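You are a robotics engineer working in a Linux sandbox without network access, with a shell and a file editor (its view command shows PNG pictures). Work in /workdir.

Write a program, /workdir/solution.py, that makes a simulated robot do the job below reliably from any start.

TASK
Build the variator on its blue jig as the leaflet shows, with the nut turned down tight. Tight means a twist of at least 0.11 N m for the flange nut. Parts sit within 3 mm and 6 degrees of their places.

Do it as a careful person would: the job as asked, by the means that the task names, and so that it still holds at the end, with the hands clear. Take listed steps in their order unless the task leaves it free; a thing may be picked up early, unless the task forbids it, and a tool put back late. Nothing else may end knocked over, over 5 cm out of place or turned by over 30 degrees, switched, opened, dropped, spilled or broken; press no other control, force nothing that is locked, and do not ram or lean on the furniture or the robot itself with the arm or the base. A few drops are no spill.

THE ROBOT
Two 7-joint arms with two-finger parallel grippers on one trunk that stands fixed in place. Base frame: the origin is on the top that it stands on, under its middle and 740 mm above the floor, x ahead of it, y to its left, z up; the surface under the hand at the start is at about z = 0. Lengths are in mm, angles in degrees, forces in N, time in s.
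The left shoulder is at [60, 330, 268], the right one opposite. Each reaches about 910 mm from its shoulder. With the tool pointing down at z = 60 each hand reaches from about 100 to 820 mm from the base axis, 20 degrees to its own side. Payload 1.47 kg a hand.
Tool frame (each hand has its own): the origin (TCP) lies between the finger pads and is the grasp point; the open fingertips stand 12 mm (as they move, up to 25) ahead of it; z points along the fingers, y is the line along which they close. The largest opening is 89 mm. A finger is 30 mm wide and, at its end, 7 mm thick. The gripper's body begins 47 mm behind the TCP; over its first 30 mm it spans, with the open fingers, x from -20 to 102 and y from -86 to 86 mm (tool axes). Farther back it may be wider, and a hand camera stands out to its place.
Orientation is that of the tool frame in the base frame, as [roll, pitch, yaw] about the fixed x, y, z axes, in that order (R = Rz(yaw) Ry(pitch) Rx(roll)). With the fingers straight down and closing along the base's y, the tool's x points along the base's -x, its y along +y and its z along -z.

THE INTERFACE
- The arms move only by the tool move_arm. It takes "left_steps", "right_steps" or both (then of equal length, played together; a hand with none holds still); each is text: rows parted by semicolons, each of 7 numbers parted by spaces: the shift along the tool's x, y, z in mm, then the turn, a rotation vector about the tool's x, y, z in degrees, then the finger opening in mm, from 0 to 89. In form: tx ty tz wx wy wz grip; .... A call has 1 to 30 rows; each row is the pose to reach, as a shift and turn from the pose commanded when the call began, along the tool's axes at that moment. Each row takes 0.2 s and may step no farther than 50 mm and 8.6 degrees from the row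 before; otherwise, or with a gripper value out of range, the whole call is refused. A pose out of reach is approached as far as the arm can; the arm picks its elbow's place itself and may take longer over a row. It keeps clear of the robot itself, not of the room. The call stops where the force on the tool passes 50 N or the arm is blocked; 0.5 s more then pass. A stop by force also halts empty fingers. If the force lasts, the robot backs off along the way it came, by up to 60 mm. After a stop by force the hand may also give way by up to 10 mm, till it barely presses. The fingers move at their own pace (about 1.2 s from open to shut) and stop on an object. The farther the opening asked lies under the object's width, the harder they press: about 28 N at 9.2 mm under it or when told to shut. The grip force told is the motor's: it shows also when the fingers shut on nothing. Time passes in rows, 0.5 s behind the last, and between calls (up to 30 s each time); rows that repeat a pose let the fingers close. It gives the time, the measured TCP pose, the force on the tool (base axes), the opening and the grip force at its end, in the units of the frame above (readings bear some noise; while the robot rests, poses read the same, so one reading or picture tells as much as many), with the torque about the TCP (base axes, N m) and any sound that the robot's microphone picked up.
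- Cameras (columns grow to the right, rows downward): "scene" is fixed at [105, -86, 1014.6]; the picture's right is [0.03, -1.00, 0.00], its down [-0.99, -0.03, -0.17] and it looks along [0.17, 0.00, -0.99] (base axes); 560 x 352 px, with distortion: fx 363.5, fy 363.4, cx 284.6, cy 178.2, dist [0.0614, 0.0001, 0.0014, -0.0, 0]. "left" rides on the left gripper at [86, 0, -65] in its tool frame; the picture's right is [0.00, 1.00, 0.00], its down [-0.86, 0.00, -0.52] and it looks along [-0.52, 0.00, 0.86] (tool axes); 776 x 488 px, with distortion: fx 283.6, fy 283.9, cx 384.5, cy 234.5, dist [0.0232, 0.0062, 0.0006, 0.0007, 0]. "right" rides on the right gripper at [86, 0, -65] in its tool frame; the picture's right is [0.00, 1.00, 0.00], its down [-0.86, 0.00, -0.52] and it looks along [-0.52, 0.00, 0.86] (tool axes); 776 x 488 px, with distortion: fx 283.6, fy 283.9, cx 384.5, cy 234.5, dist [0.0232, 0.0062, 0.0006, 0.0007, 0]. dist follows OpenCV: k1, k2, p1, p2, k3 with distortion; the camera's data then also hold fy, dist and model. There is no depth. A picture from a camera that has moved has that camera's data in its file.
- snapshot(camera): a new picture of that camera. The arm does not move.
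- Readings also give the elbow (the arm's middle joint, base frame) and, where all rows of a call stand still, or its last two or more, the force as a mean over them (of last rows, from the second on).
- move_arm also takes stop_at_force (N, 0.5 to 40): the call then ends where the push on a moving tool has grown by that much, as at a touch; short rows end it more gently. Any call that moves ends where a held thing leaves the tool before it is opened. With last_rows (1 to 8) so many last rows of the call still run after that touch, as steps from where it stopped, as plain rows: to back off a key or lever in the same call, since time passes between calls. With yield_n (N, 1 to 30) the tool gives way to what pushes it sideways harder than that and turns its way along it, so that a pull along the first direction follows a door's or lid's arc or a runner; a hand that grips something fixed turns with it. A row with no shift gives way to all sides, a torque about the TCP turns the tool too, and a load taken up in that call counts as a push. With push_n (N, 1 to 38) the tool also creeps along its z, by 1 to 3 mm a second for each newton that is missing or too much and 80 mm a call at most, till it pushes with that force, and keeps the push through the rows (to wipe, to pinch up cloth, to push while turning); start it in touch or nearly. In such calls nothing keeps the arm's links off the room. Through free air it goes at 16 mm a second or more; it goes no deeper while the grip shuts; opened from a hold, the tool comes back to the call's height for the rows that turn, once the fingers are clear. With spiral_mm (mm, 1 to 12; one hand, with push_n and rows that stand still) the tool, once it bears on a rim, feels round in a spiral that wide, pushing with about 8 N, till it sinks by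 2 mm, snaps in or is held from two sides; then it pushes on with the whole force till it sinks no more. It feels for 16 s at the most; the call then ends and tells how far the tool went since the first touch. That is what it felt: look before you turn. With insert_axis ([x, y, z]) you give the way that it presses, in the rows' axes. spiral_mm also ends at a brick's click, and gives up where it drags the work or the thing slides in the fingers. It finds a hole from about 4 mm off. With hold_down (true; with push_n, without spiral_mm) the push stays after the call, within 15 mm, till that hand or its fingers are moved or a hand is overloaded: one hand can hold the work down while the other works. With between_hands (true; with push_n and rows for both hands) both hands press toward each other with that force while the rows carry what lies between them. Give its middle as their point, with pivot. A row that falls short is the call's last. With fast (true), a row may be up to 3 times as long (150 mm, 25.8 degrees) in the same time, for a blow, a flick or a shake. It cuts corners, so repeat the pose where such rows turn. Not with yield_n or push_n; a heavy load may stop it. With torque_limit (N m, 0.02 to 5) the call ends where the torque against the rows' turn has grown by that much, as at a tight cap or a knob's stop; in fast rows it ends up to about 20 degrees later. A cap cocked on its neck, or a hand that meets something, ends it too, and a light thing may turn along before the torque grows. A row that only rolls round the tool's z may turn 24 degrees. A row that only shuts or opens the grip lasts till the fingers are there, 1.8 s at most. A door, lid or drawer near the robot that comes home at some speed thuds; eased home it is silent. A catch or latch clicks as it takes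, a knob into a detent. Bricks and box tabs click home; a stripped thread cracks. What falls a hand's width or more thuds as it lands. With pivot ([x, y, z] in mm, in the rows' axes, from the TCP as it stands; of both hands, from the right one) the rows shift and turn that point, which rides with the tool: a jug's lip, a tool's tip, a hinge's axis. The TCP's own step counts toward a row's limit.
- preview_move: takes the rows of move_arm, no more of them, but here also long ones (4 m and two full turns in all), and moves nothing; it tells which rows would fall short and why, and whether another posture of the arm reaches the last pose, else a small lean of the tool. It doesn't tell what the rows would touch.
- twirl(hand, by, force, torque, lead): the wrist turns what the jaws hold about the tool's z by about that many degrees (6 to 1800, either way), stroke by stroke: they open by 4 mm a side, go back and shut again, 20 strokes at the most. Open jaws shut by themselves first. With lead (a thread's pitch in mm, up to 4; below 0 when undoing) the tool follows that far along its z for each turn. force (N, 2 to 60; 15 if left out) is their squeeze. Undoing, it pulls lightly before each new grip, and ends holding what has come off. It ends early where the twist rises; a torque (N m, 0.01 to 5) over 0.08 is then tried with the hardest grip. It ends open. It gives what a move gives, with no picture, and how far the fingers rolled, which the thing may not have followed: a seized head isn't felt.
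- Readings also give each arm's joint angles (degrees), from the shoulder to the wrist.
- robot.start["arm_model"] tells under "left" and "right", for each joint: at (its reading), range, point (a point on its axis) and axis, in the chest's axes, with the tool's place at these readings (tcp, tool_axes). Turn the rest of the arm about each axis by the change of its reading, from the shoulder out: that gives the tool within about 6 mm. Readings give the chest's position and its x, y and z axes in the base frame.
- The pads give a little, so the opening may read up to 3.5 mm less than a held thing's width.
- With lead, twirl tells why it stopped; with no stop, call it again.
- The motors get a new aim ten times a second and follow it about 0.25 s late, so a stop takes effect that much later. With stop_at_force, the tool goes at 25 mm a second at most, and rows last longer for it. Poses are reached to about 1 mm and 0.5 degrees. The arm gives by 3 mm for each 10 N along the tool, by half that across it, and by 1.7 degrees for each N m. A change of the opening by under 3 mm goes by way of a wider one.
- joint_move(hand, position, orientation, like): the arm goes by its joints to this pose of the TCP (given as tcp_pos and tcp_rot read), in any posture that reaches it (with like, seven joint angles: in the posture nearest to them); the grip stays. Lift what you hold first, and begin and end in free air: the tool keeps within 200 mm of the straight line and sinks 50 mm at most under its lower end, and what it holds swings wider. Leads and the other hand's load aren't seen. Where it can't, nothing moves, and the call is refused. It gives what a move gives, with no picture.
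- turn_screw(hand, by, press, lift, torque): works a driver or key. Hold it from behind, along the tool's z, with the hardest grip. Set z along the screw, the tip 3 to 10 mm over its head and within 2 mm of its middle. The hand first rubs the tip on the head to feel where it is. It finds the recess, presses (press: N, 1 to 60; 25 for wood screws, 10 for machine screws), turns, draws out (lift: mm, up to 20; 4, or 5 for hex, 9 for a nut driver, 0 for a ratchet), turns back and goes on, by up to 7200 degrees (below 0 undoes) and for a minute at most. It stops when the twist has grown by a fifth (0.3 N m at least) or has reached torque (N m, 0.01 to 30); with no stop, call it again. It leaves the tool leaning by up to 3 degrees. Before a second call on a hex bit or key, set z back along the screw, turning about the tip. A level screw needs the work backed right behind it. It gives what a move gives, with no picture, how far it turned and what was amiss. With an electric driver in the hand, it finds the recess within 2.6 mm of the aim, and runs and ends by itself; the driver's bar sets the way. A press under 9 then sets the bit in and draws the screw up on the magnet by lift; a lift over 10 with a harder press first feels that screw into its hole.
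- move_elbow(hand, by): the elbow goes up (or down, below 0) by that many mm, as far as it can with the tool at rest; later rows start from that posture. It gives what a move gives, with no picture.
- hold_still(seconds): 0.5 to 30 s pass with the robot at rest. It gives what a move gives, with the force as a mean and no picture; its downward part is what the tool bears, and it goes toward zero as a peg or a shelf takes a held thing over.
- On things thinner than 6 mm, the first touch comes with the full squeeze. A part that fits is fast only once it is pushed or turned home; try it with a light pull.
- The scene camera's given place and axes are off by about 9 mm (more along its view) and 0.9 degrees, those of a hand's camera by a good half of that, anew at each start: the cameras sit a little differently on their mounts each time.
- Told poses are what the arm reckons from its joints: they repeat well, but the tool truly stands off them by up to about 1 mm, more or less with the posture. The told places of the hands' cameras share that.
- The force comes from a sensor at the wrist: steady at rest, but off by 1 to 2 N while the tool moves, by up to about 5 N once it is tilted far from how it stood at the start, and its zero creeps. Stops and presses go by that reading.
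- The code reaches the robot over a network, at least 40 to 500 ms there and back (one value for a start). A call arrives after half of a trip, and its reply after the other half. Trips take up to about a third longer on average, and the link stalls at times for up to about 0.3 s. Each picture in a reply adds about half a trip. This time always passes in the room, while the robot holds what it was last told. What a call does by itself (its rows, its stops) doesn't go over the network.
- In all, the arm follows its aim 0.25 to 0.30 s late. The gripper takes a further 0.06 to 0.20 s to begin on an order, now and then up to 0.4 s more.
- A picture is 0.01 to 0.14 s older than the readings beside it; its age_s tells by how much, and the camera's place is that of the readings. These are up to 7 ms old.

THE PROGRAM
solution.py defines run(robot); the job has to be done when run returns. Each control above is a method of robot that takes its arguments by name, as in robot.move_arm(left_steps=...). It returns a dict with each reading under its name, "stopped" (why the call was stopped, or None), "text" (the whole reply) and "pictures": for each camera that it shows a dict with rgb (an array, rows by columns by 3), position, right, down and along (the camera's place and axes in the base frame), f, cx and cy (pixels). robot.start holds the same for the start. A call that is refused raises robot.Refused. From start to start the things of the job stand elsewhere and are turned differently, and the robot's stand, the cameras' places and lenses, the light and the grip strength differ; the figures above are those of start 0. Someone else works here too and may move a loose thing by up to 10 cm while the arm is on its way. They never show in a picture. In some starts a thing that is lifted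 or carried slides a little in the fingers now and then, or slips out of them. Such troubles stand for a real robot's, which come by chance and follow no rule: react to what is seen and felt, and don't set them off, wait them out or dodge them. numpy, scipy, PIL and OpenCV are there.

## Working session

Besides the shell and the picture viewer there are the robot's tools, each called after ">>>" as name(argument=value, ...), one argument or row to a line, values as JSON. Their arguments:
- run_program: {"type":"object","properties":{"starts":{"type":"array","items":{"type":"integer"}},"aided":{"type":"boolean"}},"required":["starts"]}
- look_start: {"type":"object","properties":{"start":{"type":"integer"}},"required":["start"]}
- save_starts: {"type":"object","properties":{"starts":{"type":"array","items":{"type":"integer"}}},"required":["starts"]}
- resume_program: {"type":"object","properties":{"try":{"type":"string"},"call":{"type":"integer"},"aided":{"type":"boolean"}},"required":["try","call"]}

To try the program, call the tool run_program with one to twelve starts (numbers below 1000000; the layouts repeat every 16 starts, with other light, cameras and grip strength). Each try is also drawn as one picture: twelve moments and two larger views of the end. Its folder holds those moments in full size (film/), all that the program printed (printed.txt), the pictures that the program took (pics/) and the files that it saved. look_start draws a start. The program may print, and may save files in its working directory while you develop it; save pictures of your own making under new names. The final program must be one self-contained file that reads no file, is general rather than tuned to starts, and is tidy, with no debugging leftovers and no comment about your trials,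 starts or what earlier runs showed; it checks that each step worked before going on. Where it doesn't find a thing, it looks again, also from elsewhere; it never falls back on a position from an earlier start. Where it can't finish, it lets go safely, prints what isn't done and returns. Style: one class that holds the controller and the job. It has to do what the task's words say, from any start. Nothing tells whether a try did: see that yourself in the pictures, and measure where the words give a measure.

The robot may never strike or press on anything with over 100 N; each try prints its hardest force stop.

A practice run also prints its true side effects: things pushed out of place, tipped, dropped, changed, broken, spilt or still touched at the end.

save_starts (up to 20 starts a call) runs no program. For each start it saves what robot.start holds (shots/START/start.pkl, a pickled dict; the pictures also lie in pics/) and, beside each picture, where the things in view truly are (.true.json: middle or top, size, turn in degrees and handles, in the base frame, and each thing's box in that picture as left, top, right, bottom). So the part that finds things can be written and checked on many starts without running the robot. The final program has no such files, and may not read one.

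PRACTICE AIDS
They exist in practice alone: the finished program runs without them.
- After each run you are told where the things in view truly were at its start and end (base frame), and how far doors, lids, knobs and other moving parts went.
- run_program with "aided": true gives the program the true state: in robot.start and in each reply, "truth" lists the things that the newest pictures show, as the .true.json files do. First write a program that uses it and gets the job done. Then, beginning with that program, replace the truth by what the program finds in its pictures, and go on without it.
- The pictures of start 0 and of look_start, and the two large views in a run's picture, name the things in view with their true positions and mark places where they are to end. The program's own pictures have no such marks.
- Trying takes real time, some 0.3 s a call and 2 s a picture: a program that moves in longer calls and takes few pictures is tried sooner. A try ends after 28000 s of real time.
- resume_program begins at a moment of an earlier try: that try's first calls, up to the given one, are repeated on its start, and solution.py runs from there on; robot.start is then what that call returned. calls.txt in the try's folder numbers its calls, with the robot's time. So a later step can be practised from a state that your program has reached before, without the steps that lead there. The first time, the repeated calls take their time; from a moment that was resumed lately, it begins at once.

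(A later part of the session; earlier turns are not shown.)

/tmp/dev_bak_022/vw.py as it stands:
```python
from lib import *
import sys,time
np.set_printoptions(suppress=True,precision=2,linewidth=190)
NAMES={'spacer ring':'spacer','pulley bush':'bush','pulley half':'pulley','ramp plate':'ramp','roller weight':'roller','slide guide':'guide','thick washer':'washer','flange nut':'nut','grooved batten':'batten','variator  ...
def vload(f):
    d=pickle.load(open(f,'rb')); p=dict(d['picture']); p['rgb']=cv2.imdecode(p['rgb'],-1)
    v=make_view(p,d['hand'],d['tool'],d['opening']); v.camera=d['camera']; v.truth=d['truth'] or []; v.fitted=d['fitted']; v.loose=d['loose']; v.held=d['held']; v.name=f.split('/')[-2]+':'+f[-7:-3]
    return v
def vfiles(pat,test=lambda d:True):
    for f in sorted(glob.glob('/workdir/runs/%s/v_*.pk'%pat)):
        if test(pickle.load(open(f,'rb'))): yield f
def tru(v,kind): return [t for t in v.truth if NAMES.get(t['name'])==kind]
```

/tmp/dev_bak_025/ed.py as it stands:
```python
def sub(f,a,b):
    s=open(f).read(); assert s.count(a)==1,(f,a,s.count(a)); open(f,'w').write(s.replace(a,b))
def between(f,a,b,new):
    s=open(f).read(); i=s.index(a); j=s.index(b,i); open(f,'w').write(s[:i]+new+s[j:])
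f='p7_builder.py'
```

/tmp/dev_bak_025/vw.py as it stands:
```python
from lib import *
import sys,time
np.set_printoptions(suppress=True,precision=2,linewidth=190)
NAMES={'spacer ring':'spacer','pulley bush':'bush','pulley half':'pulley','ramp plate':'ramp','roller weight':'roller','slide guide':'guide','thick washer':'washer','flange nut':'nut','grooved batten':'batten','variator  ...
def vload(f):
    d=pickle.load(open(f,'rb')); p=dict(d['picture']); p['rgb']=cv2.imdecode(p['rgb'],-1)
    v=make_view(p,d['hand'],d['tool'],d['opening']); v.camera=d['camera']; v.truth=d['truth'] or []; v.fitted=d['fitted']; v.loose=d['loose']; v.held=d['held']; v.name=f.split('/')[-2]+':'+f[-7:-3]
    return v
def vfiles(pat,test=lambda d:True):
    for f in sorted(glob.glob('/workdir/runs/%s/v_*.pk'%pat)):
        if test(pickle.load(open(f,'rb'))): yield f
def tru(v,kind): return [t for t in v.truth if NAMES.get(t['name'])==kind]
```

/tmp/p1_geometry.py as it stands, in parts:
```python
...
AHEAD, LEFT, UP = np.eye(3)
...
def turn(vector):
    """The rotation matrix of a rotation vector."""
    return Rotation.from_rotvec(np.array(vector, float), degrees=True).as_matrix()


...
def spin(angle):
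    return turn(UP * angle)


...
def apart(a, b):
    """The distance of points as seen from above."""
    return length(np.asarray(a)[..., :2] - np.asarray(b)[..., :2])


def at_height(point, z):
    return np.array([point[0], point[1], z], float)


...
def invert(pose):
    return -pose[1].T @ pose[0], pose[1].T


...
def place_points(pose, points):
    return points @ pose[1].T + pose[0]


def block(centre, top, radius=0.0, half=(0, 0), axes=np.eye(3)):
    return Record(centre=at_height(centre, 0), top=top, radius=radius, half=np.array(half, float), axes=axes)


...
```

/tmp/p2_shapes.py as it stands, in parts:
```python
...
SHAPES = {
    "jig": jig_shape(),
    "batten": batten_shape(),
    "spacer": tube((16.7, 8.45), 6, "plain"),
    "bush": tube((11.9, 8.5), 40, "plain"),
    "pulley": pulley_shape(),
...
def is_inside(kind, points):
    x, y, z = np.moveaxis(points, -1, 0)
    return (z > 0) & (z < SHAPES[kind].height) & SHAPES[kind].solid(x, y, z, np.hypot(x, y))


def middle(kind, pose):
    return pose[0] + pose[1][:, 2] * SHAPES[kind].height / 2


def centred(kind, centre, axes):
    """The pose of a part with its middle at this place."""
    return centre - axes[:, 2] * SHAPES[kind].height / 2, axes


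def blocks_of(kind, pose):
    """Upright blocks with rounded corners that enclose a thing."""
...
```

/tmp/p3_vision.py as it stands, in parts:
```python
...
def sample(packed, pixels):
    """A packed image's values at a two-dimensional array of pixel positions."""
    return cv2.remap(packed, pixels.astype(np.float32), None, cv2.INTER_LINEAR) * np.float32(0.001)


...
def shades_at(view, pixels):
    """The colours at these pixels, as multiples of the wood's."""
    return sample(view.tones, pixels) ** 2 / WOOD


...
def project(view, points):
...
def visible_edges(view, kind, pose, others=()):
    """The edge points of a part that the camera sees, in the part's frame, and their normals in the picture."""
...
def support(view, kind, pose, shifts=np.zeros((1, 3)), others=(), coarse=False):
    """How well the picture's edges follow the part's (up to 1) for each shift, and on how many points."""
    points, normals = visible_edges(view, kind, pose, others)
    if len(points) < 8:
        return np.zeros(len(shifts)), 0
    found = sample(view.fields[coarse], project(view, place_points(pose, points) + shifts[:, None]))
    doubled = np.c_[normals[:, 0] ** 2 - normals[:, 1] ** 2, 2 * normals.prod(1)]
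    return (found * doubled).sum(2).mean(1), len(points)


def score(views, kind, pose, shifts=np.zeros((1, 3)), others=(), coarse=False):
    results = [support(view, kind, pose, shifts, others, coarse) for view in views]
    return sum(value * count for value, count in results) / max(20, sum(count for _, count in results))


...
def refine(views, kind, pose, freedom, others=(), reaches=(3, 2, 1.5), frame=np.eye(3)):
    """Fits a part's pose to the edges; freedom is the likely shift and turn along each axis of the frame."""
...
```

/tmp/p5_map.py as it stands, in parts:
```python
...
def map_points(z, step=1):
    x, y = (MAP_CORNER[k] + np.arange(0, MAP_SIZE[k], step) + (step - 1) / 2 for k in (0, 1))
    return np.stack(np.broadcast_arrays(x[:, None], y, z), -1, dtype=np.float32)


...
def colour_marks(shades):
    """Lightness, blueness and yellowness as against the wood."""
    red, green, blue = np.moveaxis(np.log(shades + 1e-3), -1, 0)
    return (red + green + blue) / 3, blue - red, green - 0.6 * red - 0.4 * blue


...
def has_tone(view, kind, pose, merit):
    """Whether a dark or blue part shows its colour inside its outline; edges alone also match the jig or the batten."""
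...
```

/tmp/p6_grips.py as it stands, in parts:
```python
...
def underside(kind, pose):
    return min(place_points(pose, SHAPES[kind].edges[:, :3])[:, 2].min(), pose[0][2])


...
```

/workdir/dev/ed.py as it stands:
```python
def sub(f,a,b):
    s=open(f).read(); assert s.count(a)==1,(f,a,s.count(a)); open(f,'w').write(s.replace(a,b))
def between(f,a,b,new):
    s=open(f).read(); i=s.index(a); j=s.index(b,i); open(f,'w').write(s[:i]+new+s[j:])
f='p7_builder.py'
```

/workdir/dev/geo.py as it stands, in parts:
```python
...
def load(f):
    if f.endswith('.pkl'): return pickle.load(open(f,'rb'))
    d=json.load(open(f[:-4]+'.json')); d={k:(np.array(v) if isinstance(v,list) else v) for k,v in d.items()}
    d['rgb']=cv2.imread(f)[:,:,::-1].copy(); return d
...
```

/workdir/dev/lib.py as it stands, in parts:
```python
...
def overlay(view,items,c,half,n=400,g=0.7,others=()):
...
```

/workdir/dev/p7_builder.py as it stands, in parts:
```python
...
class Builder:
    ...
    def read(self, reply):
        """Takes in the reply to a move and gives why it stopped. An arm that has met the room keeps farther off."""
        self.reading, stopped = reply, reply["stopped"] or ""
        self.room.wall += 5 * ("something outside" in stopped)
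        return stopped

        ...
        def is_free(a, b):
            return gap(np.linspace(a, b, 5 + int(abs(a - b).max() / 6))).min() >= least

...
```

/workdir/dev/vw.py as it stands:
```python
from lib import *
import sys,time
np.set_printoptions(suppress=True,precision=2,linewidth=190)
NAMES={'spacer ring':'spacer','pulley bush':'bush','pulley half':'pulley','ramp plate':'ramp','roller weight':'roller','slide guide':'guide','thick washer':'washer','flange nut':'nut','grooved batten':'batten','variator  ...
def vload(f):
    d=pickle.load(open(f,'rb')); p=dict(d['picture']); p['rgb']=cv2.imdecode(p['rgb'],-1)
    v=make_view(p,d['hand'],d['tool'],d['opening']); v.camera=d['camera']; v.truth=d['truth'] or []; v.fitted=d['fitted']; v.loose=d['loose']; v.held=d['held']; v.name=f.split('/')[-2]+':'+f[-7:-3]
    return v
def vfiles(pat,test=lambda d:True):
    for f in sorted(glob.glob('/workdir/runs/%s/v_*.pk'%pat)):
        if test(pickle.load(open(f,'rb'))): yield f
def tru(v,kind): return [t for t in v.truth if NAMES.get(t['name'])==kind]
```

```bash
cd /workdir/dev; cat > n1.py <<'EOF'
def relief(things):
    """The jig and what is on it as a grid of thin columns, 1 mm apart."""
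    grid = np.arange(-150.0, 151)
    feet = at_height(things[0].pose[0], 0) + np.stack(np.broadcast_arrays(grid[:, None], grid, 0), -1)
    body = block(UP, np.zeros(feet.shape[:2]))
    body.centre = feet
    for thing in things:
        near = apart(feet, thing.pose[0]) < SHAPES[thing.kind].radius + 28
        for z in range(int(underside(thing.kind, thing.pose)) + 1, int(blocks_of(thing.kind, thing.pose)[-1].top) + 1):
            inside = is_inside(thing.kind, place_points(invert(thing.pose), feet[near] + UP * (z - 0.5)))
            body.top[near] = np.maximum(body.top[near], z * inside)
    return body


def find_fallen(views, kind, things):
    """The likeliest pose of a part that has fallen on the jig or the work and lies there anyhow."""
    shape, ground, random = SHAPES[kind], relief(things), np.random.default_rng(0)
    others, spots = [(thing.kind, thing.pose) for thing in things], ground.centre[::2, ::2].reshape(-1, 3)
    spots = spots[apart(spots, things[0].pose[0]) < 55 + shape.radius]

    def best_rest(axes, spots):
        pose = centred(kind, np.zeros(3), axes)
        points = place_points(pose, shape.edges[::1 + len(shape.edges) // 150, :3])
        cells = np.round(spots[:, None, :2] + points[:, :2] - ground.centre[0, 0, :2]).astype(int).clip(0, 300)
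        centres = spots + UP * (ground.top[cells[..., 0], cells[..., 1]] - points[:, 2]).max(1)[:, None]
        start = at_height(centres.mean(0), centres[:, 2].max())
        scores = score(views, kind, (pose[0] + start, axes), centres - start, coarse=True)
        return scores.max(), (pose[0] + centres[scores.argmax()], axes)

    sway = 20 if shape.radius > 20 else 90
    fits = [best_rest(turn(random.normal(size=3) * [sway, sway, 0]) @ spin(random.random() * 360), spots)
            for _ in range(200)]
    for sway in (20, 12, 6):
        fits = sorted(fits, key=first)[-12:]
        for _, pose in fits[:]:
            near = spots[apart(spots, middle(kind, pose)) < 7]
            fits.append(max((best_rest(turn(random.normal(size=3) * sway) @ pose[1], near) for _ in range(12)), key=first))
    poses = []
    for _, pose in sorted(fits, key=first)[-6:]:
        twists = [(pose[0], pose[1] @ spin(angle)) for angle in range(0, max(1, shape.period), 3)]
        pose = max(twists, key=lambda pose: score(views, kind, pose, others=others)[0])
        poses.append(refine(views, kind, pose, [2, 2, 3, 8, 8, 8], others))
    return max((Record(kind=kind, pose=pose, merit=score(views, kind, pose, others=others)[0]) for pose in poses),
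               key=lambda part: part.merit)
EOF
cat > t53.py <<'EOF'
from vw import *
import lib
exec(open('n1.py').read(),lib.__dict__); from lib import *
CASES=[(82,'roller',(228,230)),(82,'roller',(232,235)),(84,'roller',(282,284)),(94,'roller',(196,198)),(90,'roller',(240,242)),(90,'ramp',(299,301)),(90,'guide',(811,813)),(91,'spacer',(64,66)),(91,'pulley',(117,119)),(92,'pulley',(191,193))]
ims=[]
for s,kind,ns in CASES[int(sys.argv[1])::2]:
    V=[vload('/workdir/runs/037_start%d/v_%04d.pk'%(s,n)) for n in ns]; F=V[0].fitted; t=time.time()
    p=find_fallen(V,kind,F); c=middle(kind,p.pose); O=[(x.kind,x.pose) for x in F]
    T=[(x['centre'],x['tilt']) for x in tru(V[0],kind) if apart(x['centre'],F[0].pose[0])<90 and all(apart(x['centre'],middle(kind,f.pose))>4 for f in F if f.kind==kind)]
    print(s,kind,c,'tilt %.0f'%np.degrees(np.arccos(p.pose[1][2,2])),'merit %.2f'%p.merit,T,'%.0fs'%(time.time()-t),flush=True)
    ims+=[overlay(v,[(kind,p.pose)],c,max(30,SHAPES[kind].radius*1.3),250,others=O) for v in V]
pickle.dump(ims,open('/tmp/i%s.pk'%sys.argv[1],'wb'))
EOF
export OMP_NUM_THREADS=1; (python t53.py 0 & python t53.py 1; wait); python -c "
import pickle,cv2
from geo import grid,save
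I=sum([pickle.load(open('/tmp/i%d.pk'%k,'rb')) for k in (0,1)],[]); cv2.imwrite('a.png',grid(I,6)[:,:,::-1])"
```

```text
82 roller [325.8  -30.9   43.27] tilt 45 merit 0.75 [([326.0, -31.0, 43.0], 122)] 19s
82 roller [325.81 -30.94  43.43] tilt 133 merit 0.70 [([326.0, -31.0, 43.0], 122)] 20s
94 roller [277.82 -57.21  40.33] tilt 73 merit 0.62 [([325.0, -29.0, 43.0], 143)] 14s
84 roller [324.4  -29.71  41.82] tilt 138 merit 0.66 [([326.0, -29.0, 41.0], 132)] 14s
90 roller [275.09 -64.39  41.44] tilt 44 merit 0.72 [([275.0, -64.0, 41.0], 67)] 16s
90 guide [287.57 -22.01  65.44] tilt 82 merit 0.51 [([333.0, -21.0, 58.0], 32)] 15s
90 ramp [300.82 -45.1   56.43] tilt 6 merit 0.77 [([301.0, -44.0, 56.0], 7)] 70s
91 spacer [334.1   11.46  14.27] tilt 165 merit 0.56 [([335.0, 13.0, 11.0], 180)] 26s
91 pulley [302.15 -49.39  67.07] tilt 23 merit 0.70 [([303.0, -49.0, 68.0], 18)] 136s
92 pulley [293.85 -46.68  68.94] tilt 18 merit 0.56 [([295.0, -45.0, 73.0], 18)] 132s
```

View /workdir/dev/a.png

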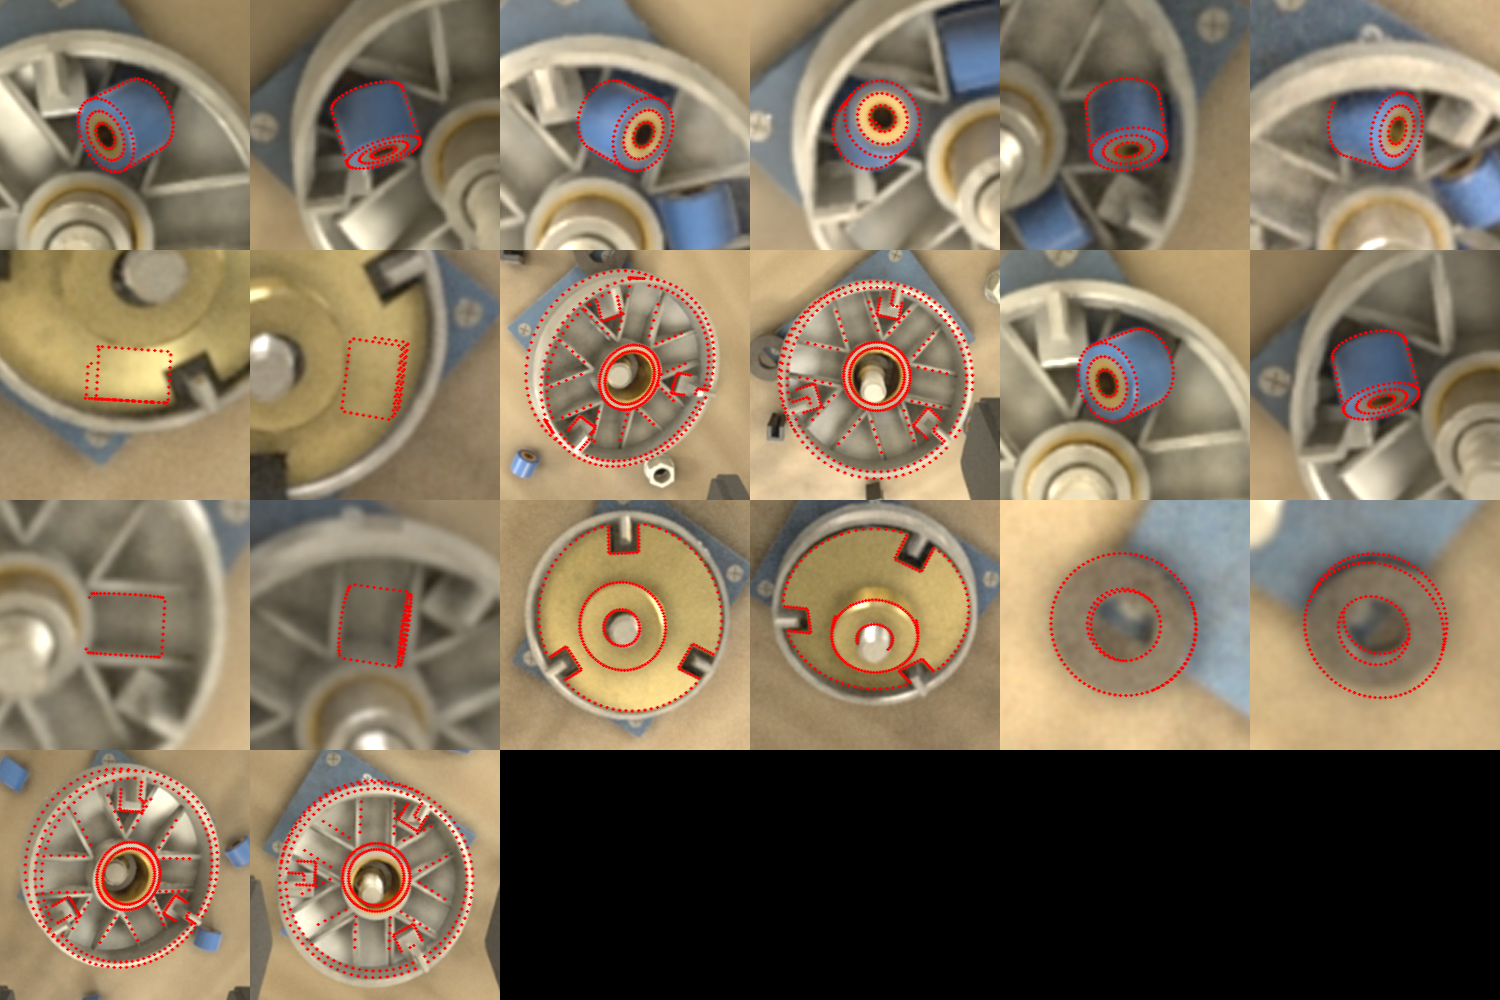

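```bash
cd /workdir/dev; cat > n1.py <<'EOF'
def relief(things):
    """The highest points of the jig and of what is on it, on a grid of 1 mm."""
    grid = np.arange(-70.0, 71)
    tops = at_height(things[0].pose[0], 0) + np.stack(np.broadcast_arrays(grid[:, None], grid, 0), -1)
    for z, thing in itertools.product(range(1, SHAPES["jig"].height + 1), things):
        tops[is_inside(thing.kind, place_points(invert(thing.pose), tops * [1, 1, 0] + UP * (z - 0.5))), 2] = z
    return tops


def find_fallen(views, kind, things):
    """The likeliest place of a part that has fallen on the jig or on the work and lies there anyhow, if there is one."""
    shape, tops, random = SHAPES[kind], relief(things), np.random.default_rng(0)
    others, spots = [(thing.kind, thing.pose) for thing in things], map_points(0, 2).reshape(-1, 3)

    def resting(axes, spots):
        points = place_points(centred(kind, np.zeros(3), axes), shape.edges[::1 + len(shape.edges) // 120, :3])
        cells = np.int16(spots[:, None, :2] + points[:, :2] - tops[0, 0, :2] + 0.5).clip(0, len(tops) - 1)
        return spots + UP * (tops[cells[..., 0], cells[..., 1], 2] - points[:, 2]).max(1)[:, None]

    def best_rest(axes, spots):
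        centres = resting(axes, spots)
        scores = score(views, kind, centred(kind, centres.mean(0), axes), centres - centres.mean(0), coarse=True)
        return scores.max(), centred(kind, centres[scores.argmax()], axes)

    spots = spots[apart(spots, things[0].pose[0]) < 50 + shape.radius]
    spots = spots[[all(has_tone(view, kind, centred(kind, centre, np.eye(3)), 1) for view in views)
                   and all(apart(centre, middle(kind, pose)) > 12 for other, pose in others if other == kind)
                   for centre in resting(np.eye(3), spots)]]
    if not len(spots):
        return []
    sway, count = (15, 50) if shape.radius > 20 else (90, 200)
    fits = [best_rest(turn(random.normal(size=3) * [sway, sway, 0]) @ spin(random.random() * 360), spots)
            for _ in range(count)]
    for sway in (20, 12, 6):
        fits = sorted(fits, key=first)[-12:]
        for _, pose in fits[:]:
            near = spots[apart(spots, middle(kind, pose)) < 7]
            fits.append(max((best_rest(turn(random.normal(size=3) * sway) @ pose[1], near) for _ in range(10)), key=first))
    parts = []
    for _, pose in sorted(fits, key=first)[-6:]:
        twists = [(pose[0], pose[1] @ spin(angle)) for angle in range(0, max(1, shape.period), 3)]
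        pose = max(twists, key=lambda pose: score(views, kind, pose, others=others)[0])
        pose = refine(views, kind, pose, [2, 2, 3, 8, 8, 8], others, (4, 3, 2, 1.5))
        parts.append(Record(kind=kind, pose=pose, merit=score(views, kind, pose, others=others)[0], tops=tops))
    return [max(parts, key=lambda part: part.merit)]
EOF
python - <<'EOF'
from ed import *
sub('p3_vision.py','''        return np.zeros(len(shifts)), 0
    found = sample(view.fields[coarse], project(view, place_points(pose, points) + shifts[:, None]))
    doubled = np.c_[normals[:, 0] ** 2 - normals[:, 1] ** 2, 2 * normals.prod(1)]
''','''        return np.zeros(len(shifts)), 0
    some = slice(0, None, 1 + len(shifts) * len(points) // 500000)
    found = sample(view.fields[coarse], project(view, place_points(pose, points[some]) + shifts[:, None]))
    doubled = np.c_[normals[:, 0] ** 2 - normals[:, 1] ** 2, 2 * normals.prod(1)][some]
''')
sub('t53.py','p=find_fallen(V,kind,F);','p=find_fallen(V,kind,F)[0];')
EOF
export OMP_NUM_THREADS=1; (python t53.py 0 & python t53.py 1; wait); python -c "
import pickle,cv2
from geo import grid,save
I=sum([pickle.load(open('/tmp/i%d.pk'%k,'rb')) for k in (0,1)],[]); cv2.imwrite('a.png',cv2.resize(grid(I,7),None,fx=.75,fy=.75,interpolation=cv2.INTER_AREA)[:,:,::-1])"
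```

```text
82 roller [330.65 -26.16  57.98] tilt 89 merit 0.58 [([326.0, -31.0, 43.0], 122)] 3s
82 roller [325.82 -30.89  43.27] tilt 45 merit 0.75 [([326.0, -31.0, 43.0], 122)] 3s
84 roller [324.41 -29.74  41.76] tilt 42 merit 0.66 [([326.0, -29.0, 41.0], 132)] 3s
94 roller [317.17 -99.07  40.73] tilt 90 merit 0.54 [([325.0, -29.0, 43.0], 143)] 3s
90 roller [275.05 -64.42  41.43] tilt 44 merit 0.72 [([275.0, -64.0, 41.0], 67)] 4s
90 guide [324.51 -93.78  44.97] tilt 101 merit 0.38 [([333.0, -21.0, 58.0], 32)] 9s
90 ramp [300.83 -45.1   56.43] tilt 6 merit 0.77 [([301.0, -44.0, 56.0], 7)] 15s
91 pulley [302.76 -49.37  67.81] tilt 18 merit 0.82 [([303.0, -49.0, 68.0], 18)] 18s
91 spacer [335.08  12.5   10.38] tilt 178 merit 0.57 [([335.0, 13.0, 11.0], 180)] 19s
92 pulley [294.31 -46.23  69.37] tilt 22 merit 0.57 [([295.0, -45.0, 73.0], 18)] 17s
```

View /workdir/dev/a.png

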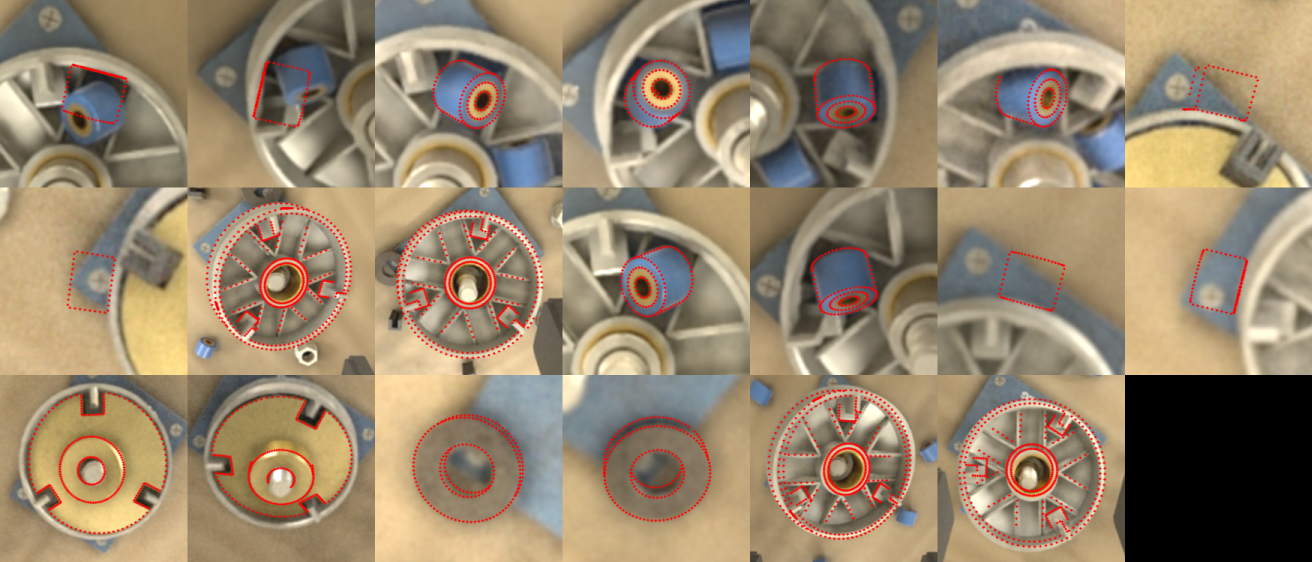

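```bash
cd /workdir/dev; python - <<'EOF'
from ed import *
F='n1.py'
sub(F,'''        return spots + UP * (tops[cells[..., 0], cells[..., 1], 2] - points[:, 2]).max(1)[:, None]
''','''        heights = np.percentile(tops[cells[..., 0], cells[..., 1], 2] - points[:, 2], (100, 90, 75), axis=1)
        return spots + UP * heights[..., None]
''')
sub(F,'''        centres = resting(axes, spots)
''','''        centres = resting(axes, spots).reshape(-1, 3)
''')
between(F,'''    spots = spots[[all(has_tone''','''    if not len(spots)''','''    spots = spots[[any(is_free(centred(kind, centre, np.eye(3)), 0.7) for centre in centres)
                   for centres in resting(np.eye(3), spots).swapaxes(0, 1)]]
''')
sub(F,'''    spots = spots[apart(spots, things''','''    def is_free(pose, merit):
        return (all(has_tone(view, kind, pose, merit) for view in views)
                and all(apart(middle(kind, pose), middle(kind, place)) > 12 for other, place in others if other == kind))

    spots = spots[apart(spots, things''')
sub(F,'''    return [max(parts, key=lambda part: part.merit)]''','''    return sorted((part for part in parts if is_free(part.pose, part.merit)), key=lambda part: part.merit)[-1:]''')
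sub('t53.py','p=find_fallen(V,kind,F)[0];','p=find_fallen(V,kind,F)\n    if not p: print(s,kind,"none"); continue\n    p=p[0];')
EOF
export OMP_NUM_THREADS=1; (python t53.py 0 & python t53.py 1; wait); python -c "
import pickle,cv2
from geo import grid,save
I=sum([pickle.load(open('/tmp/i%d.pk'%k,'rb')) for k in (0,1)],[]); cv2.imwrite('a.png',cv2.resize(grid(I,7),None,fx=.75,fy=.75,interpolation=cv2.INTER_AREA)[:,:,::-1])"
```

```text
82 roller [325.82 -30.89  43.28] tilt 45 merit 0.75 [([326.0, -31.0, 43.0], 122)] 6s
82 roller [331.95 -27.97  47.18] tilt 90 merit 0.50 [([326.0, -31.0, 43.0], 122)] 6s
84 roller none
90 roller [275.06 -64.41  41.44] tilt 44 merit 0.72 [([275.0, -64.0, 41.0], 67)] 7s
94 roller none
90 ramp [300.82 -45.1   56.43] tilt 6 merit 0.77 [([301.0, -44.0, 56.0], 7)] 17s
90 guide [333.62 -20.97  57.87] tilt 149 merit 0.63 [([333.0, -21.0, 58.0], 32)] 12s
91 pulley [302.75 -49.37  67.79] tilt 18 merit 0.82 [([303.0, -49.0, 68.0], 18)] 21s
91 spacer [335.07  12.5   10.4 ] tilt 178 merit 0.56 [([335.0, 13.0, 11.0], 180)] 26s
92 pulley [292.79 -47.14  69.53] tilt 11 merit 0.43 [([295.0, -45.0, 73.0], 18)] 19s
```

View /workdir/dev/a.png

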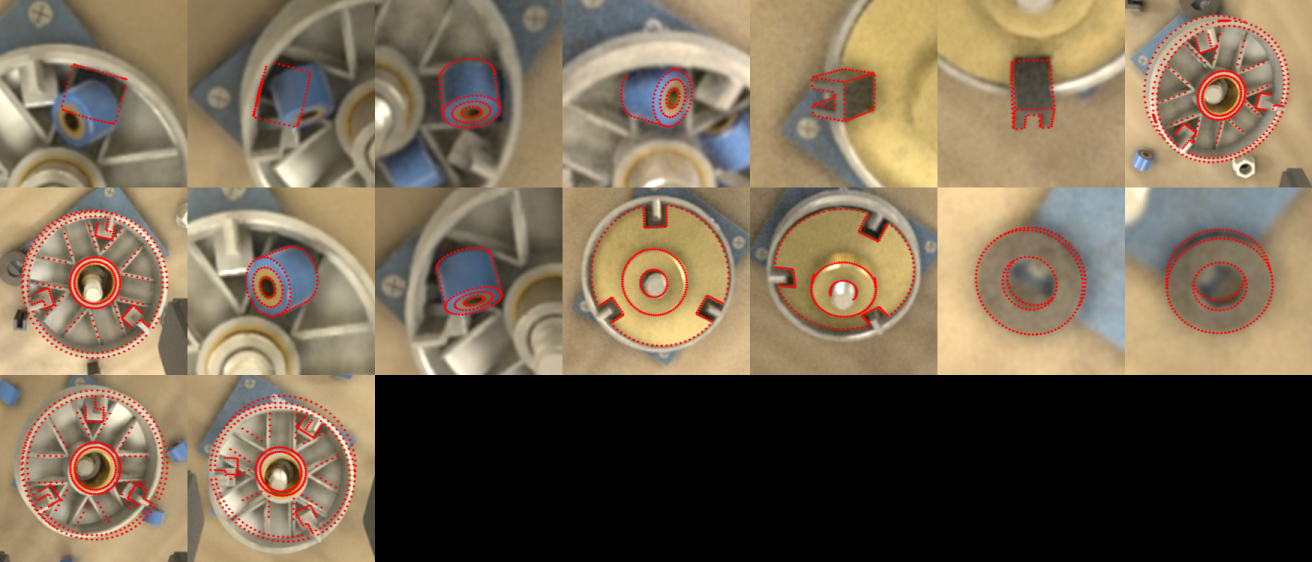

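```bash
cd /workdir/dev; cat > t54.py <<'EOF'
from vw import *
import lib
exec(open('n1.py').read(),lib.__dict__); from lib import *
for s,kind,ns,c in [(82,'roller',(228,230),(325.8,-30.9,43.3)),(84,'roller',(282,284),(324.4,-29.7,41.8)),(94,'roller',(196,198),(325,-29,43)),(90,'roller',(240,242),(275,-64.4,41.4))]:
    V=[vload('/workdir/runs/037_start%d/v_%04d.pk'%(s,n)) for n in ns]; F=V[0].fitted; O=[(x.kind,x.pose) for x in F]
    fits=[]
    for t in (30,45,60):
        for a in range(0,360,30):
            p=refine(V,kind,centred(kind,np.array(c,float),spin(a)@turn(LEFT*t)),[2,2,3,8,8,8],O,(4,3,2,1.5)); fits.append((score(V,kind,p,others=O)[0],p))
    m,p=max(fits,key=first); print(s,middle(kind,p),'%.2f'%m,'coarse %.2f'%score(V,kind,p,coarse=True)[0],sum(f[0]>m-.03 for f in fits),[len(visible_edges(v,kind,p)[0]) for v in V])
    for v in V:
        for q in (p,centred(kind,middle(kind,p),np.eye(3))):
            inner=.85*place_points(q,SHAPES[kind].edges[:,:3])+.15*middle(kind,q); print('   ',np.percentile(colour_marks(shades_at(v,project(v,inner)[None])[0])[1],(50,75,90)),end='')
        print()
    T=relief(F); pts=place_points(centred(kind,np.zeros(3),p[1]),SHAPES[kind].edges[:,:3]); cells=np.int16(middle(kind,p)[:2]+pts[:,:2]-T[0,0,:2]+.5); print('   rest',np.percentile(T[cells[:,0],cells[:,1],2]-pts[:,2],(100,90,75,50)))
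EOF
python t54.py
```

```text
82 [325.82 -30.93  43.47] 0.70 coarse 0.70 3 [131, 132]
    [1.15 1.28 1.36]    [1.17 1.27 1.34]
    [1.03 1.19 1.27]    [1.09 1.25 1.34]
   rest [42.36 39.49 36.   31.37]
84 [324.4  -29.74  41.76] 0.66 coarse 0.71 2 [131, 134]
    [0.98 1.28 1.36]    [1.03 1.29 1.37]
    [0.41 0.82 1.03]    [0.18 0.83 0.99]
   rest [43.22 40.6  37.65 32.37]
94 [325.07 -29.55  45.49] 0.39 coarse 0.35 2 [132, 131]
    [1.1  1.21 1.27]    [1.16 1.23 1.29]
    [0.91 1.15 1.24]    [0.82 1.15 1.24]
   rest [43.34 40.19 35.88 32.01]
90 [275.09 -64.42  41.43] 0.72 coarse 0.72 1 [131, 131]
    [1.09 1.21 1.28]    [1.13 1.21 1.28]
    [1.16 1.34 1.39]    [1.17 1.33 1.41]
   rest [43.28 40.63 37.07 31.99]
```

```bash
cd /workdir/dev; cat > n1.py <<'EOF'
def relief(things):
    """The highest points of the jig and of what is on it, on a grid of 1 mm."""
    grid = np.arange(-70.0, 71)
    tops = at_height(things[0].pose[0], 0) + np.stack(np.broadcast_arrays(grid[:, None], grid, 0), -1)
    for z, thing in itertools.product(range(1, SHAPES["jig"].height + 1), things):
        tops[is_inside(thing.kind, place_points(invert(thing.pose), tops * [1, 1, 0] + UP * (z - 0.5))), 2] = z
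    return tops


def find_fallen(views, kind, things):
    """The likeliest place of a part that has fallen on the jig or on the work and lies there anyhow, if there is one."""
    shape, tops, random = SHAPES[kind], relief(things), np.random.default_rng(0)
    others = [(thing.kind, thing.pose) for thing in things]

    def resting(axes, spots):
        points = place_points(centred(kind, np.zeros(3), axes), shape.edges[::1 + len(shape.edges) // 120, :3])
        cells = np.int16(spots[:, None, :2] + points[:, :2] - tops[0, 0, :2] + 0.5).clip(0, len(tops) - 1)
        return spots + UP * np.percentile(tops[cells[..., 0], cells[..., 1], 2] - points[:, 2], 94, axis=1)[:, None]

    def best_at(axes, centres):
        """Poses that show few edges fit anywhere, so they count for less."""
        pose, shifts = centred(kind, centres.mean(0), axes), centres - centres.mean(0)
        results = [support(view, kind, pose, shifts, coarse=True) for view in views]
        worth = sum(values * count ** 0.5 for values, count in results)
        return worth.max(), (pose[0] + shifts[worth.argmax()], axes)

    def is_likely(pose, merit):
        taken = any(other == kind and apart(middle(kind, pose), middle(kind, place)) < 12 for other, place in others)
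        return not taken and any(has_tone(view, kind, pose, merit) for view in views)

    spots = map_points(0, 2).reshape(-1, 3)
    spots = spots[apart(spots, things[0].pose[0]) < 50 + shape.radius]
    spots = spots[[is_likely(centred(kind, centre, np.eye(3)), 0.6) for centre in resting(np.eye(3), spots)]]
    sway, count = (15, 60) if shape.radius > 20 else (90, 400)
    turns = [turn(random.normal(size=3) * [sway, sway, 0]) @ spin(random.random() * 360) for _ in range(count)]
    fits = [best_at(axes, resting(axes, spots)) for axes in turns if len(spots)]
    nudges = np.array(list(itertools.product((-1, 0, 1), (-1, 0, 1), range(-4, 5))))
    for keep, sway in ((30, 10), (20, 6), (10, 4), (6, 2)):
        fits = [max((best_at(turn(random.normal(size=3) * sway * (k > 0)) @ pose[1], middle(kind, pose) + nudges)
                     for k in range(12)), key=first) for _, pose in sorted(fits, key=first)[-keep:]]
    for _, pose in sorted(fits, key=first, reverse=True):
        twists = [(pose[0], pose[1] @ spin(angle)) for angle in range(0, max(1, shape.period), 3)]
        pose = max(twists, key=lambda pose: score(views, kind, pose, others=others)[0])
        pose = refine(views, kind, pose, [2, 2, 2, 5, 5, 5], others)
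        merit = score(views, kind, pose, others=others)[0]
        if is_likely(pose, merit):
            return [Record(kind=kind, pose=pose, merit=merit, tops=tops)]
    return []
EOF
export OMP_NUM_THREADS=1; (python t53.py 0 & python t53.py 1; wait); python -c "
import pickle,cv2
from geo import grid,save
I=sum([pickle.load(open('/tmp/i%d.pk'%k,'rb')) for k in (0,1)],[]); cv2.imwrite('a.png',cv2.resize(grid(I,7),None,fx=.75,fy=.75,interpolation=cv2.INTER_AREA)[:,:,::-1])"
```

```text
82 roller [325.82 -30.88  43.28] tilt 135 merit 0.75 [([326.0, -31.0, 43.0], 122)] 6s
82 roller [325.81 -30.93  43.38] tilt 47 merit 0.70 [([326.0, -31.0, 43.0], 122)] 7s
94 roller [327.31 -18.45  48.93] tilt 122 merit 0.46 [([325.0, -29.0, 43.0], 143)] 6s
84 roller [324.41 -29.76  41.77] tilt 42 merit 0.66 [([326.0, -29.0, 41.0], 132)] 6s
90 roller [275.07 -64.4   41.4 ] tilt 136 merit 0.72 [([275.0, -64.0, 41.0], 67)] 8s
90 ramp [300.82 -45.1   56.43] tilt 6 merit 0.77 [([301.0, -44.0, 56.0], 7)] 16s
90 guide none
91 pulley [302.75 -49.36  67.8 ] tilt 18 merit 0.82 [([303.0, -49.0, 68.0], 18)] 22s
91 spacer [334.26  11.59  13.7 ] tilt 164 merit 0.55 [([335.0, 13.0, 11.0], 180)] 39s
92 pulley [295.33 -46.09  73.75] tilt 18 merit 0.83 [([295.0, -45.0, 73.0], 18)] 21s
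```

View /workdir/dev/a.png

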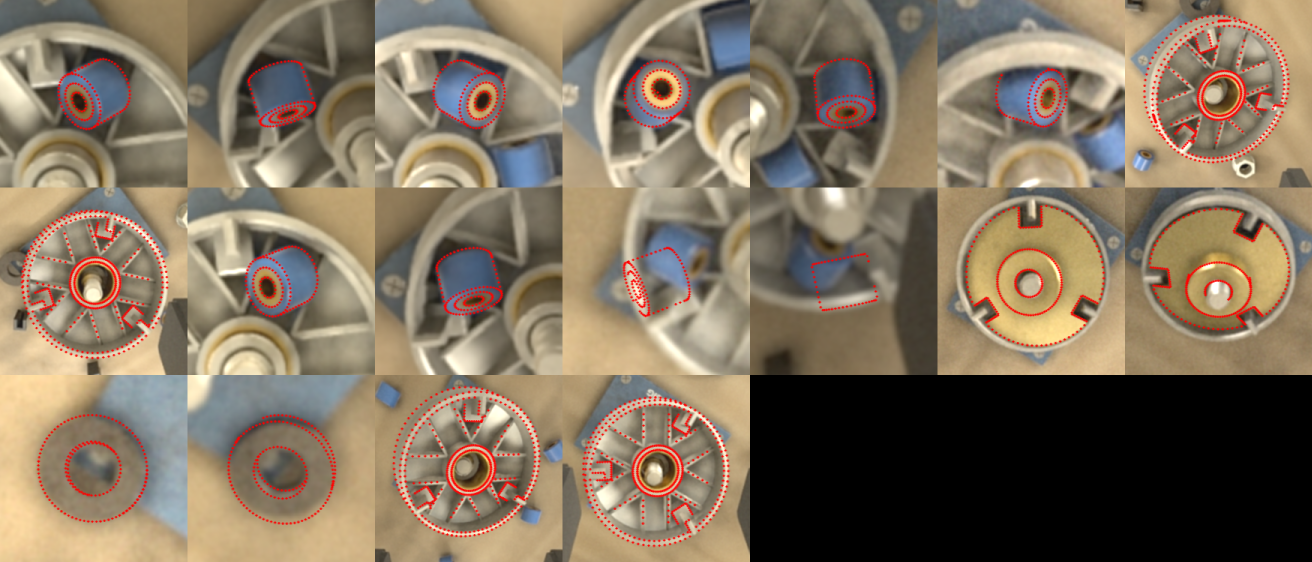

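```bash
cd /workdir/dev; python - <<'EOF'
from ed import *
F='n1.py'
sub(F,'''        return not taken and any(has_tone(view, kind, pose, merit) for view in views)''','''        return not taken and np.mean([has_tone(view, kind, pose, merit) for view in views]) > 0.6''')
sub(F,'''np.eye(3)), 0.6) for centre''','''np.eye(3)), 0.7) for centre''')
between('t53.py','CASES=','ims=[]','''CASES=[(82,'roller',(228,230,232,235)),(84,'roller',(282,284,286,289)),(94,'roller',(196,198,200,202)),(90,'roller',(240,242,244,246)),(90,'ramp',(299,301,303,305)),(90,'guide',(811,813)),(91,'spacer',(64,66,68,70)),(91,'pulley',(117,119,122,125))]
''')
sub('t53.py',"others=O) for v in V]","others=O) for v in V[-2:]]")
EOF
export OMP_NUM_THREADS=1; (python t53.py 0 & python t53.py 1; wait); python -c "
import pickle,cv2
from geo import grid,save
I=sum([pickle.load(open('/tmp/i%d.pk'%k,'rb')) for k in (0,1)],[]); cv2.imwrite('a.png',cv2.resize(grid(I,8),None,fx=.65,fy=.65,interpolation=cv2.INTER_AREA)[:,:,::-1])"
```

```text
84 roller [324.12 -29.84  41.36] tilt 138 merit 0.67 [([326.0, -29.0, 41.0], 132)] 10s
82 roller [325.81 -30.89  43.26] tilt 46 merit 0.73 [([326.0, -31.0, 43.0], 122)] 10s
94 roller [327.2  -18.32  49.58] tilt 123 merit 0.47 [([325.0, -29.0, 43.0], 143)] 9s
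90 roller [275.08 -64.36  41.29] tilt 44 merit 0.72 [([275.0, -64.0, 41.0], 67)] 11s
90 guide [333.62 -20.97  57.87] tilt 31 merit 0.63 [([333.0, -21.0, 58.0], 32)] 7s
90 ramp [300.75 -45.16  56.39] tilt 6 merit 0.77 [([301.0, -44.0, 56.0], 7)] 32s
91 pulley [302.77 -49.27  67.96] tilt 18 merit 0.82 [([303.0, -49.0, 68.0], 18)] 44s
91 spacer [335.39  13.17   9.11] tilt 178 merit 0.57 [([335.0, 13.0, 11.0], 180)] 63s
```

View /workdir/dev/a.png

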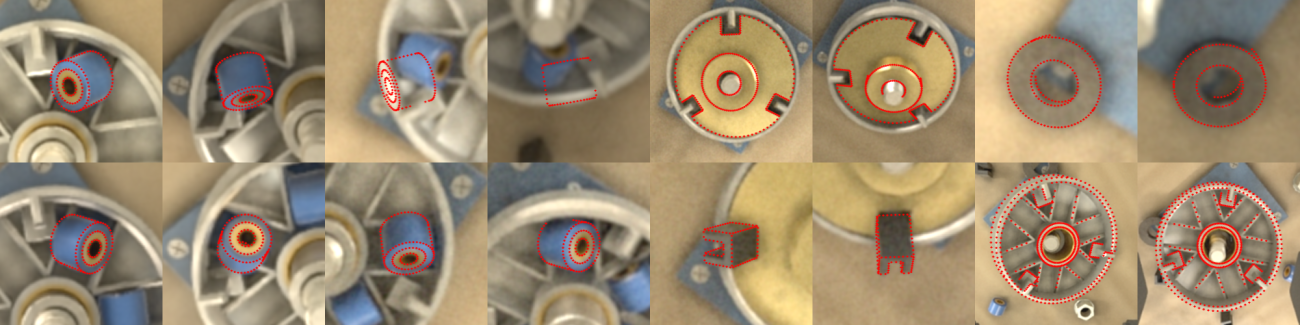

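```bash
cd /workdir/dev; cat > n1.py <<'EOF'
def relief(things):
    """The highest points of the jig and of what is on it, on a grid of 1 mm."""
    grid = np.arange(-70.0, 71)
    tops = at_height(things[0].pose[0], 0) + np.stack(np.broadcast_arrays(grid[:, None], grid, 0), -1)
    for z, thing in itertools.product(range(1, SHAPES["jig"].height + 1), things):
        tops[is_inside(thing.kind, place_points(invert(thing.pose), tops * [1, 1, 0] + UP * (z - 0.5))), 2] = z
    return tops


def toned_share(views, kind, axes, centres):
    """For each of these places of a dark or blue part, how much of it shows its colour."""
    shape = SHAPES[kind]
    if shape.tone == "plain":
        return np.ones(len(centres))
    inner = centres[:, None] + 0.85 * place_points(centred(kind, np.zeros(3), axes), shape.edges[::5, :3])
    light, blue, _ = colour_marks(np.hstack([shades_at(view, project(view, inner)) for view in views]))
    return (blue > 0.8 if shape.tone == "blue" else (light < -0.42) & (blue < 0.5)).mean(1)


def find_fallen(views, kind, things):
    """The likeliest place of a part that has fallen on the jig or on the work and lies there anyhow, if there is one."""
    shape, tops, random = SHAPES[kind], relief(things), np.random.default_rng(0)
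    others = [(thing.kind, thing.pose) for thing in things]

    def resting(axes, spots):
        points = place_points(centred(kind, np.zeros(3), axes), shape.edges[::1 + len(shape.edges) // 120, :3])
        cells = np.int16(spots[:, None, :2] + points[:, :2] - tops[0, 0, :2] + 0.5).clip(0, len(tops) - 1)
        return spots + UP * np.percentile(tops[cells[..., 0], cells[..., 1], 2] - points[:, 2], 94, axis=1)[:, None]

    def best_at(axes, centres):
        """Poses that show few edges fit anywhere, so they count for less."""
        pose, shifts = centred(kind, centres.mean(0), axes), centres - centres.mean(0)
        results = [support(view, kind, pose, shifts, coarse=True) for view in views]
        worth = sum(values * count ** 0.5 for values, count in results) * toned_share(views, kind, axes, centres)
        return worth.max(), (pose[0] + shifts[worth.argmax()], axes)

    spots = map_points(0, 2).reshape(-1, 3)
    spots = spots[apart(spots, things[0].pose[0]) < 50 + shape.radius]
    vacant = [apart(spots, middle(kind, pose)) > 12 for other, pose in others if other == kind]
    spots = spots[np.all(vacant + [toned_share(views, kind, np.eye(3), resting(np.eye(3), spots)) > 0.3], 0)]
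    if not len(spots):
        return []
    sway, count = (15, 60) if shape.radius > 20 else (90, 200 if shape.tone == "plain" else 400)
    turns = [turn(random.normal(size=3) * [sway, sway, 0]) @ spin(random.random() * 360) for _ in range(count)]
    fits = [best_at(axes, resting(axes, spots)) for axes in turns]
    nudges = np.array(list(itertools.product((-1, 0, 1), (-1, 0, 1), range(-4, 5))))
    for keep, sway in ((30, 10), (15, 6), (6, 4), (3, 2)):
        fits = [max((best_at(turn(random.normal(size=3) * sway * (k > 0)) @ pose[1], middle(kind, pose) + nudges)
                     for k in range(12)), key=first) for _, pose in sorted(fits, key=first)[-keep:]]
    place, axes = max(fits, key=first)[1]
    pose = max(((place, axes @ spin(angle)) for angle in range(0, max(1, shape.period), 3)),
               key=lambda pose: score(views, kind, pose, others=others)[0])
    pose = refine(views, kind, pose, [2, 2, 2, 5, 5, 5], others)
    return [Record(kind=kind, pose=pose, merit=score(views, kind, pose, others=others)[0], tops=tops)]
EOF
sed -i "s/'merit %.2f'%p.merit,T/'merit %.2f'%p.merit,toned_share(V,kind,p.pose[1],c[None]),T/" t53.py
export OMP_NUM_THREADS=1; (python t53.py 0 & python t53.py 1; wait); python -c "
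import pickle,cv2
from geo import grid,save
I=sum([pickle.load(open('/tmp/i%d.pk'%k,'rb')) for k in (0,1)],[]); cv2.imwrite('a.png',cv2.resize(grid(I,8),None,fx=.65,fy=.65,interpolation=cv2.INTER_AREA)[:,:,::-1])"
```

```text
84 roller [324.13 -29.85  41.37] tilt 42 merit 0.67 [0.46] [([326.0, -29.0, 41.0], 132)] 9s
82 roller [325.81 -30.87  43.25] tilt 46 merit 0.73 [0.74] [([326.0, -31.0, 43.0], 122)] 11s
94 roller [329.79 -29.17  45.57] tilt 84 merit 0.40 [0.71] [([325.0, -29.0, 43.0], 143)] 9s
90 roller [275.08 -64.38  41.26] tilt 44 merit 0.72 [0.72] [([275.0, -64.0, 41.0], 67)] 11s
90 guide [333.61 -20.97  57.88] tilt 149 merit 0.63 [0.94] [([333.0, -21.0, 58.0], 32)] 9s
90 ramp [300.75 -45.16  56.39] tilt 6 merit 0.77 [1.] [([301.0, -44.0, 56.0], 7)] 25s
91 pulley [302.8  -49.35  67.99] tilt 18 merit 0.81 [1.] [([303.0, -49.0, 68.0], 18)] 33s
91 spacer [334.5   11.93  11.92] tilt 160 merit 0.56 [1.] [([335.0, 13.0, 11.0], 180)] 35s
```

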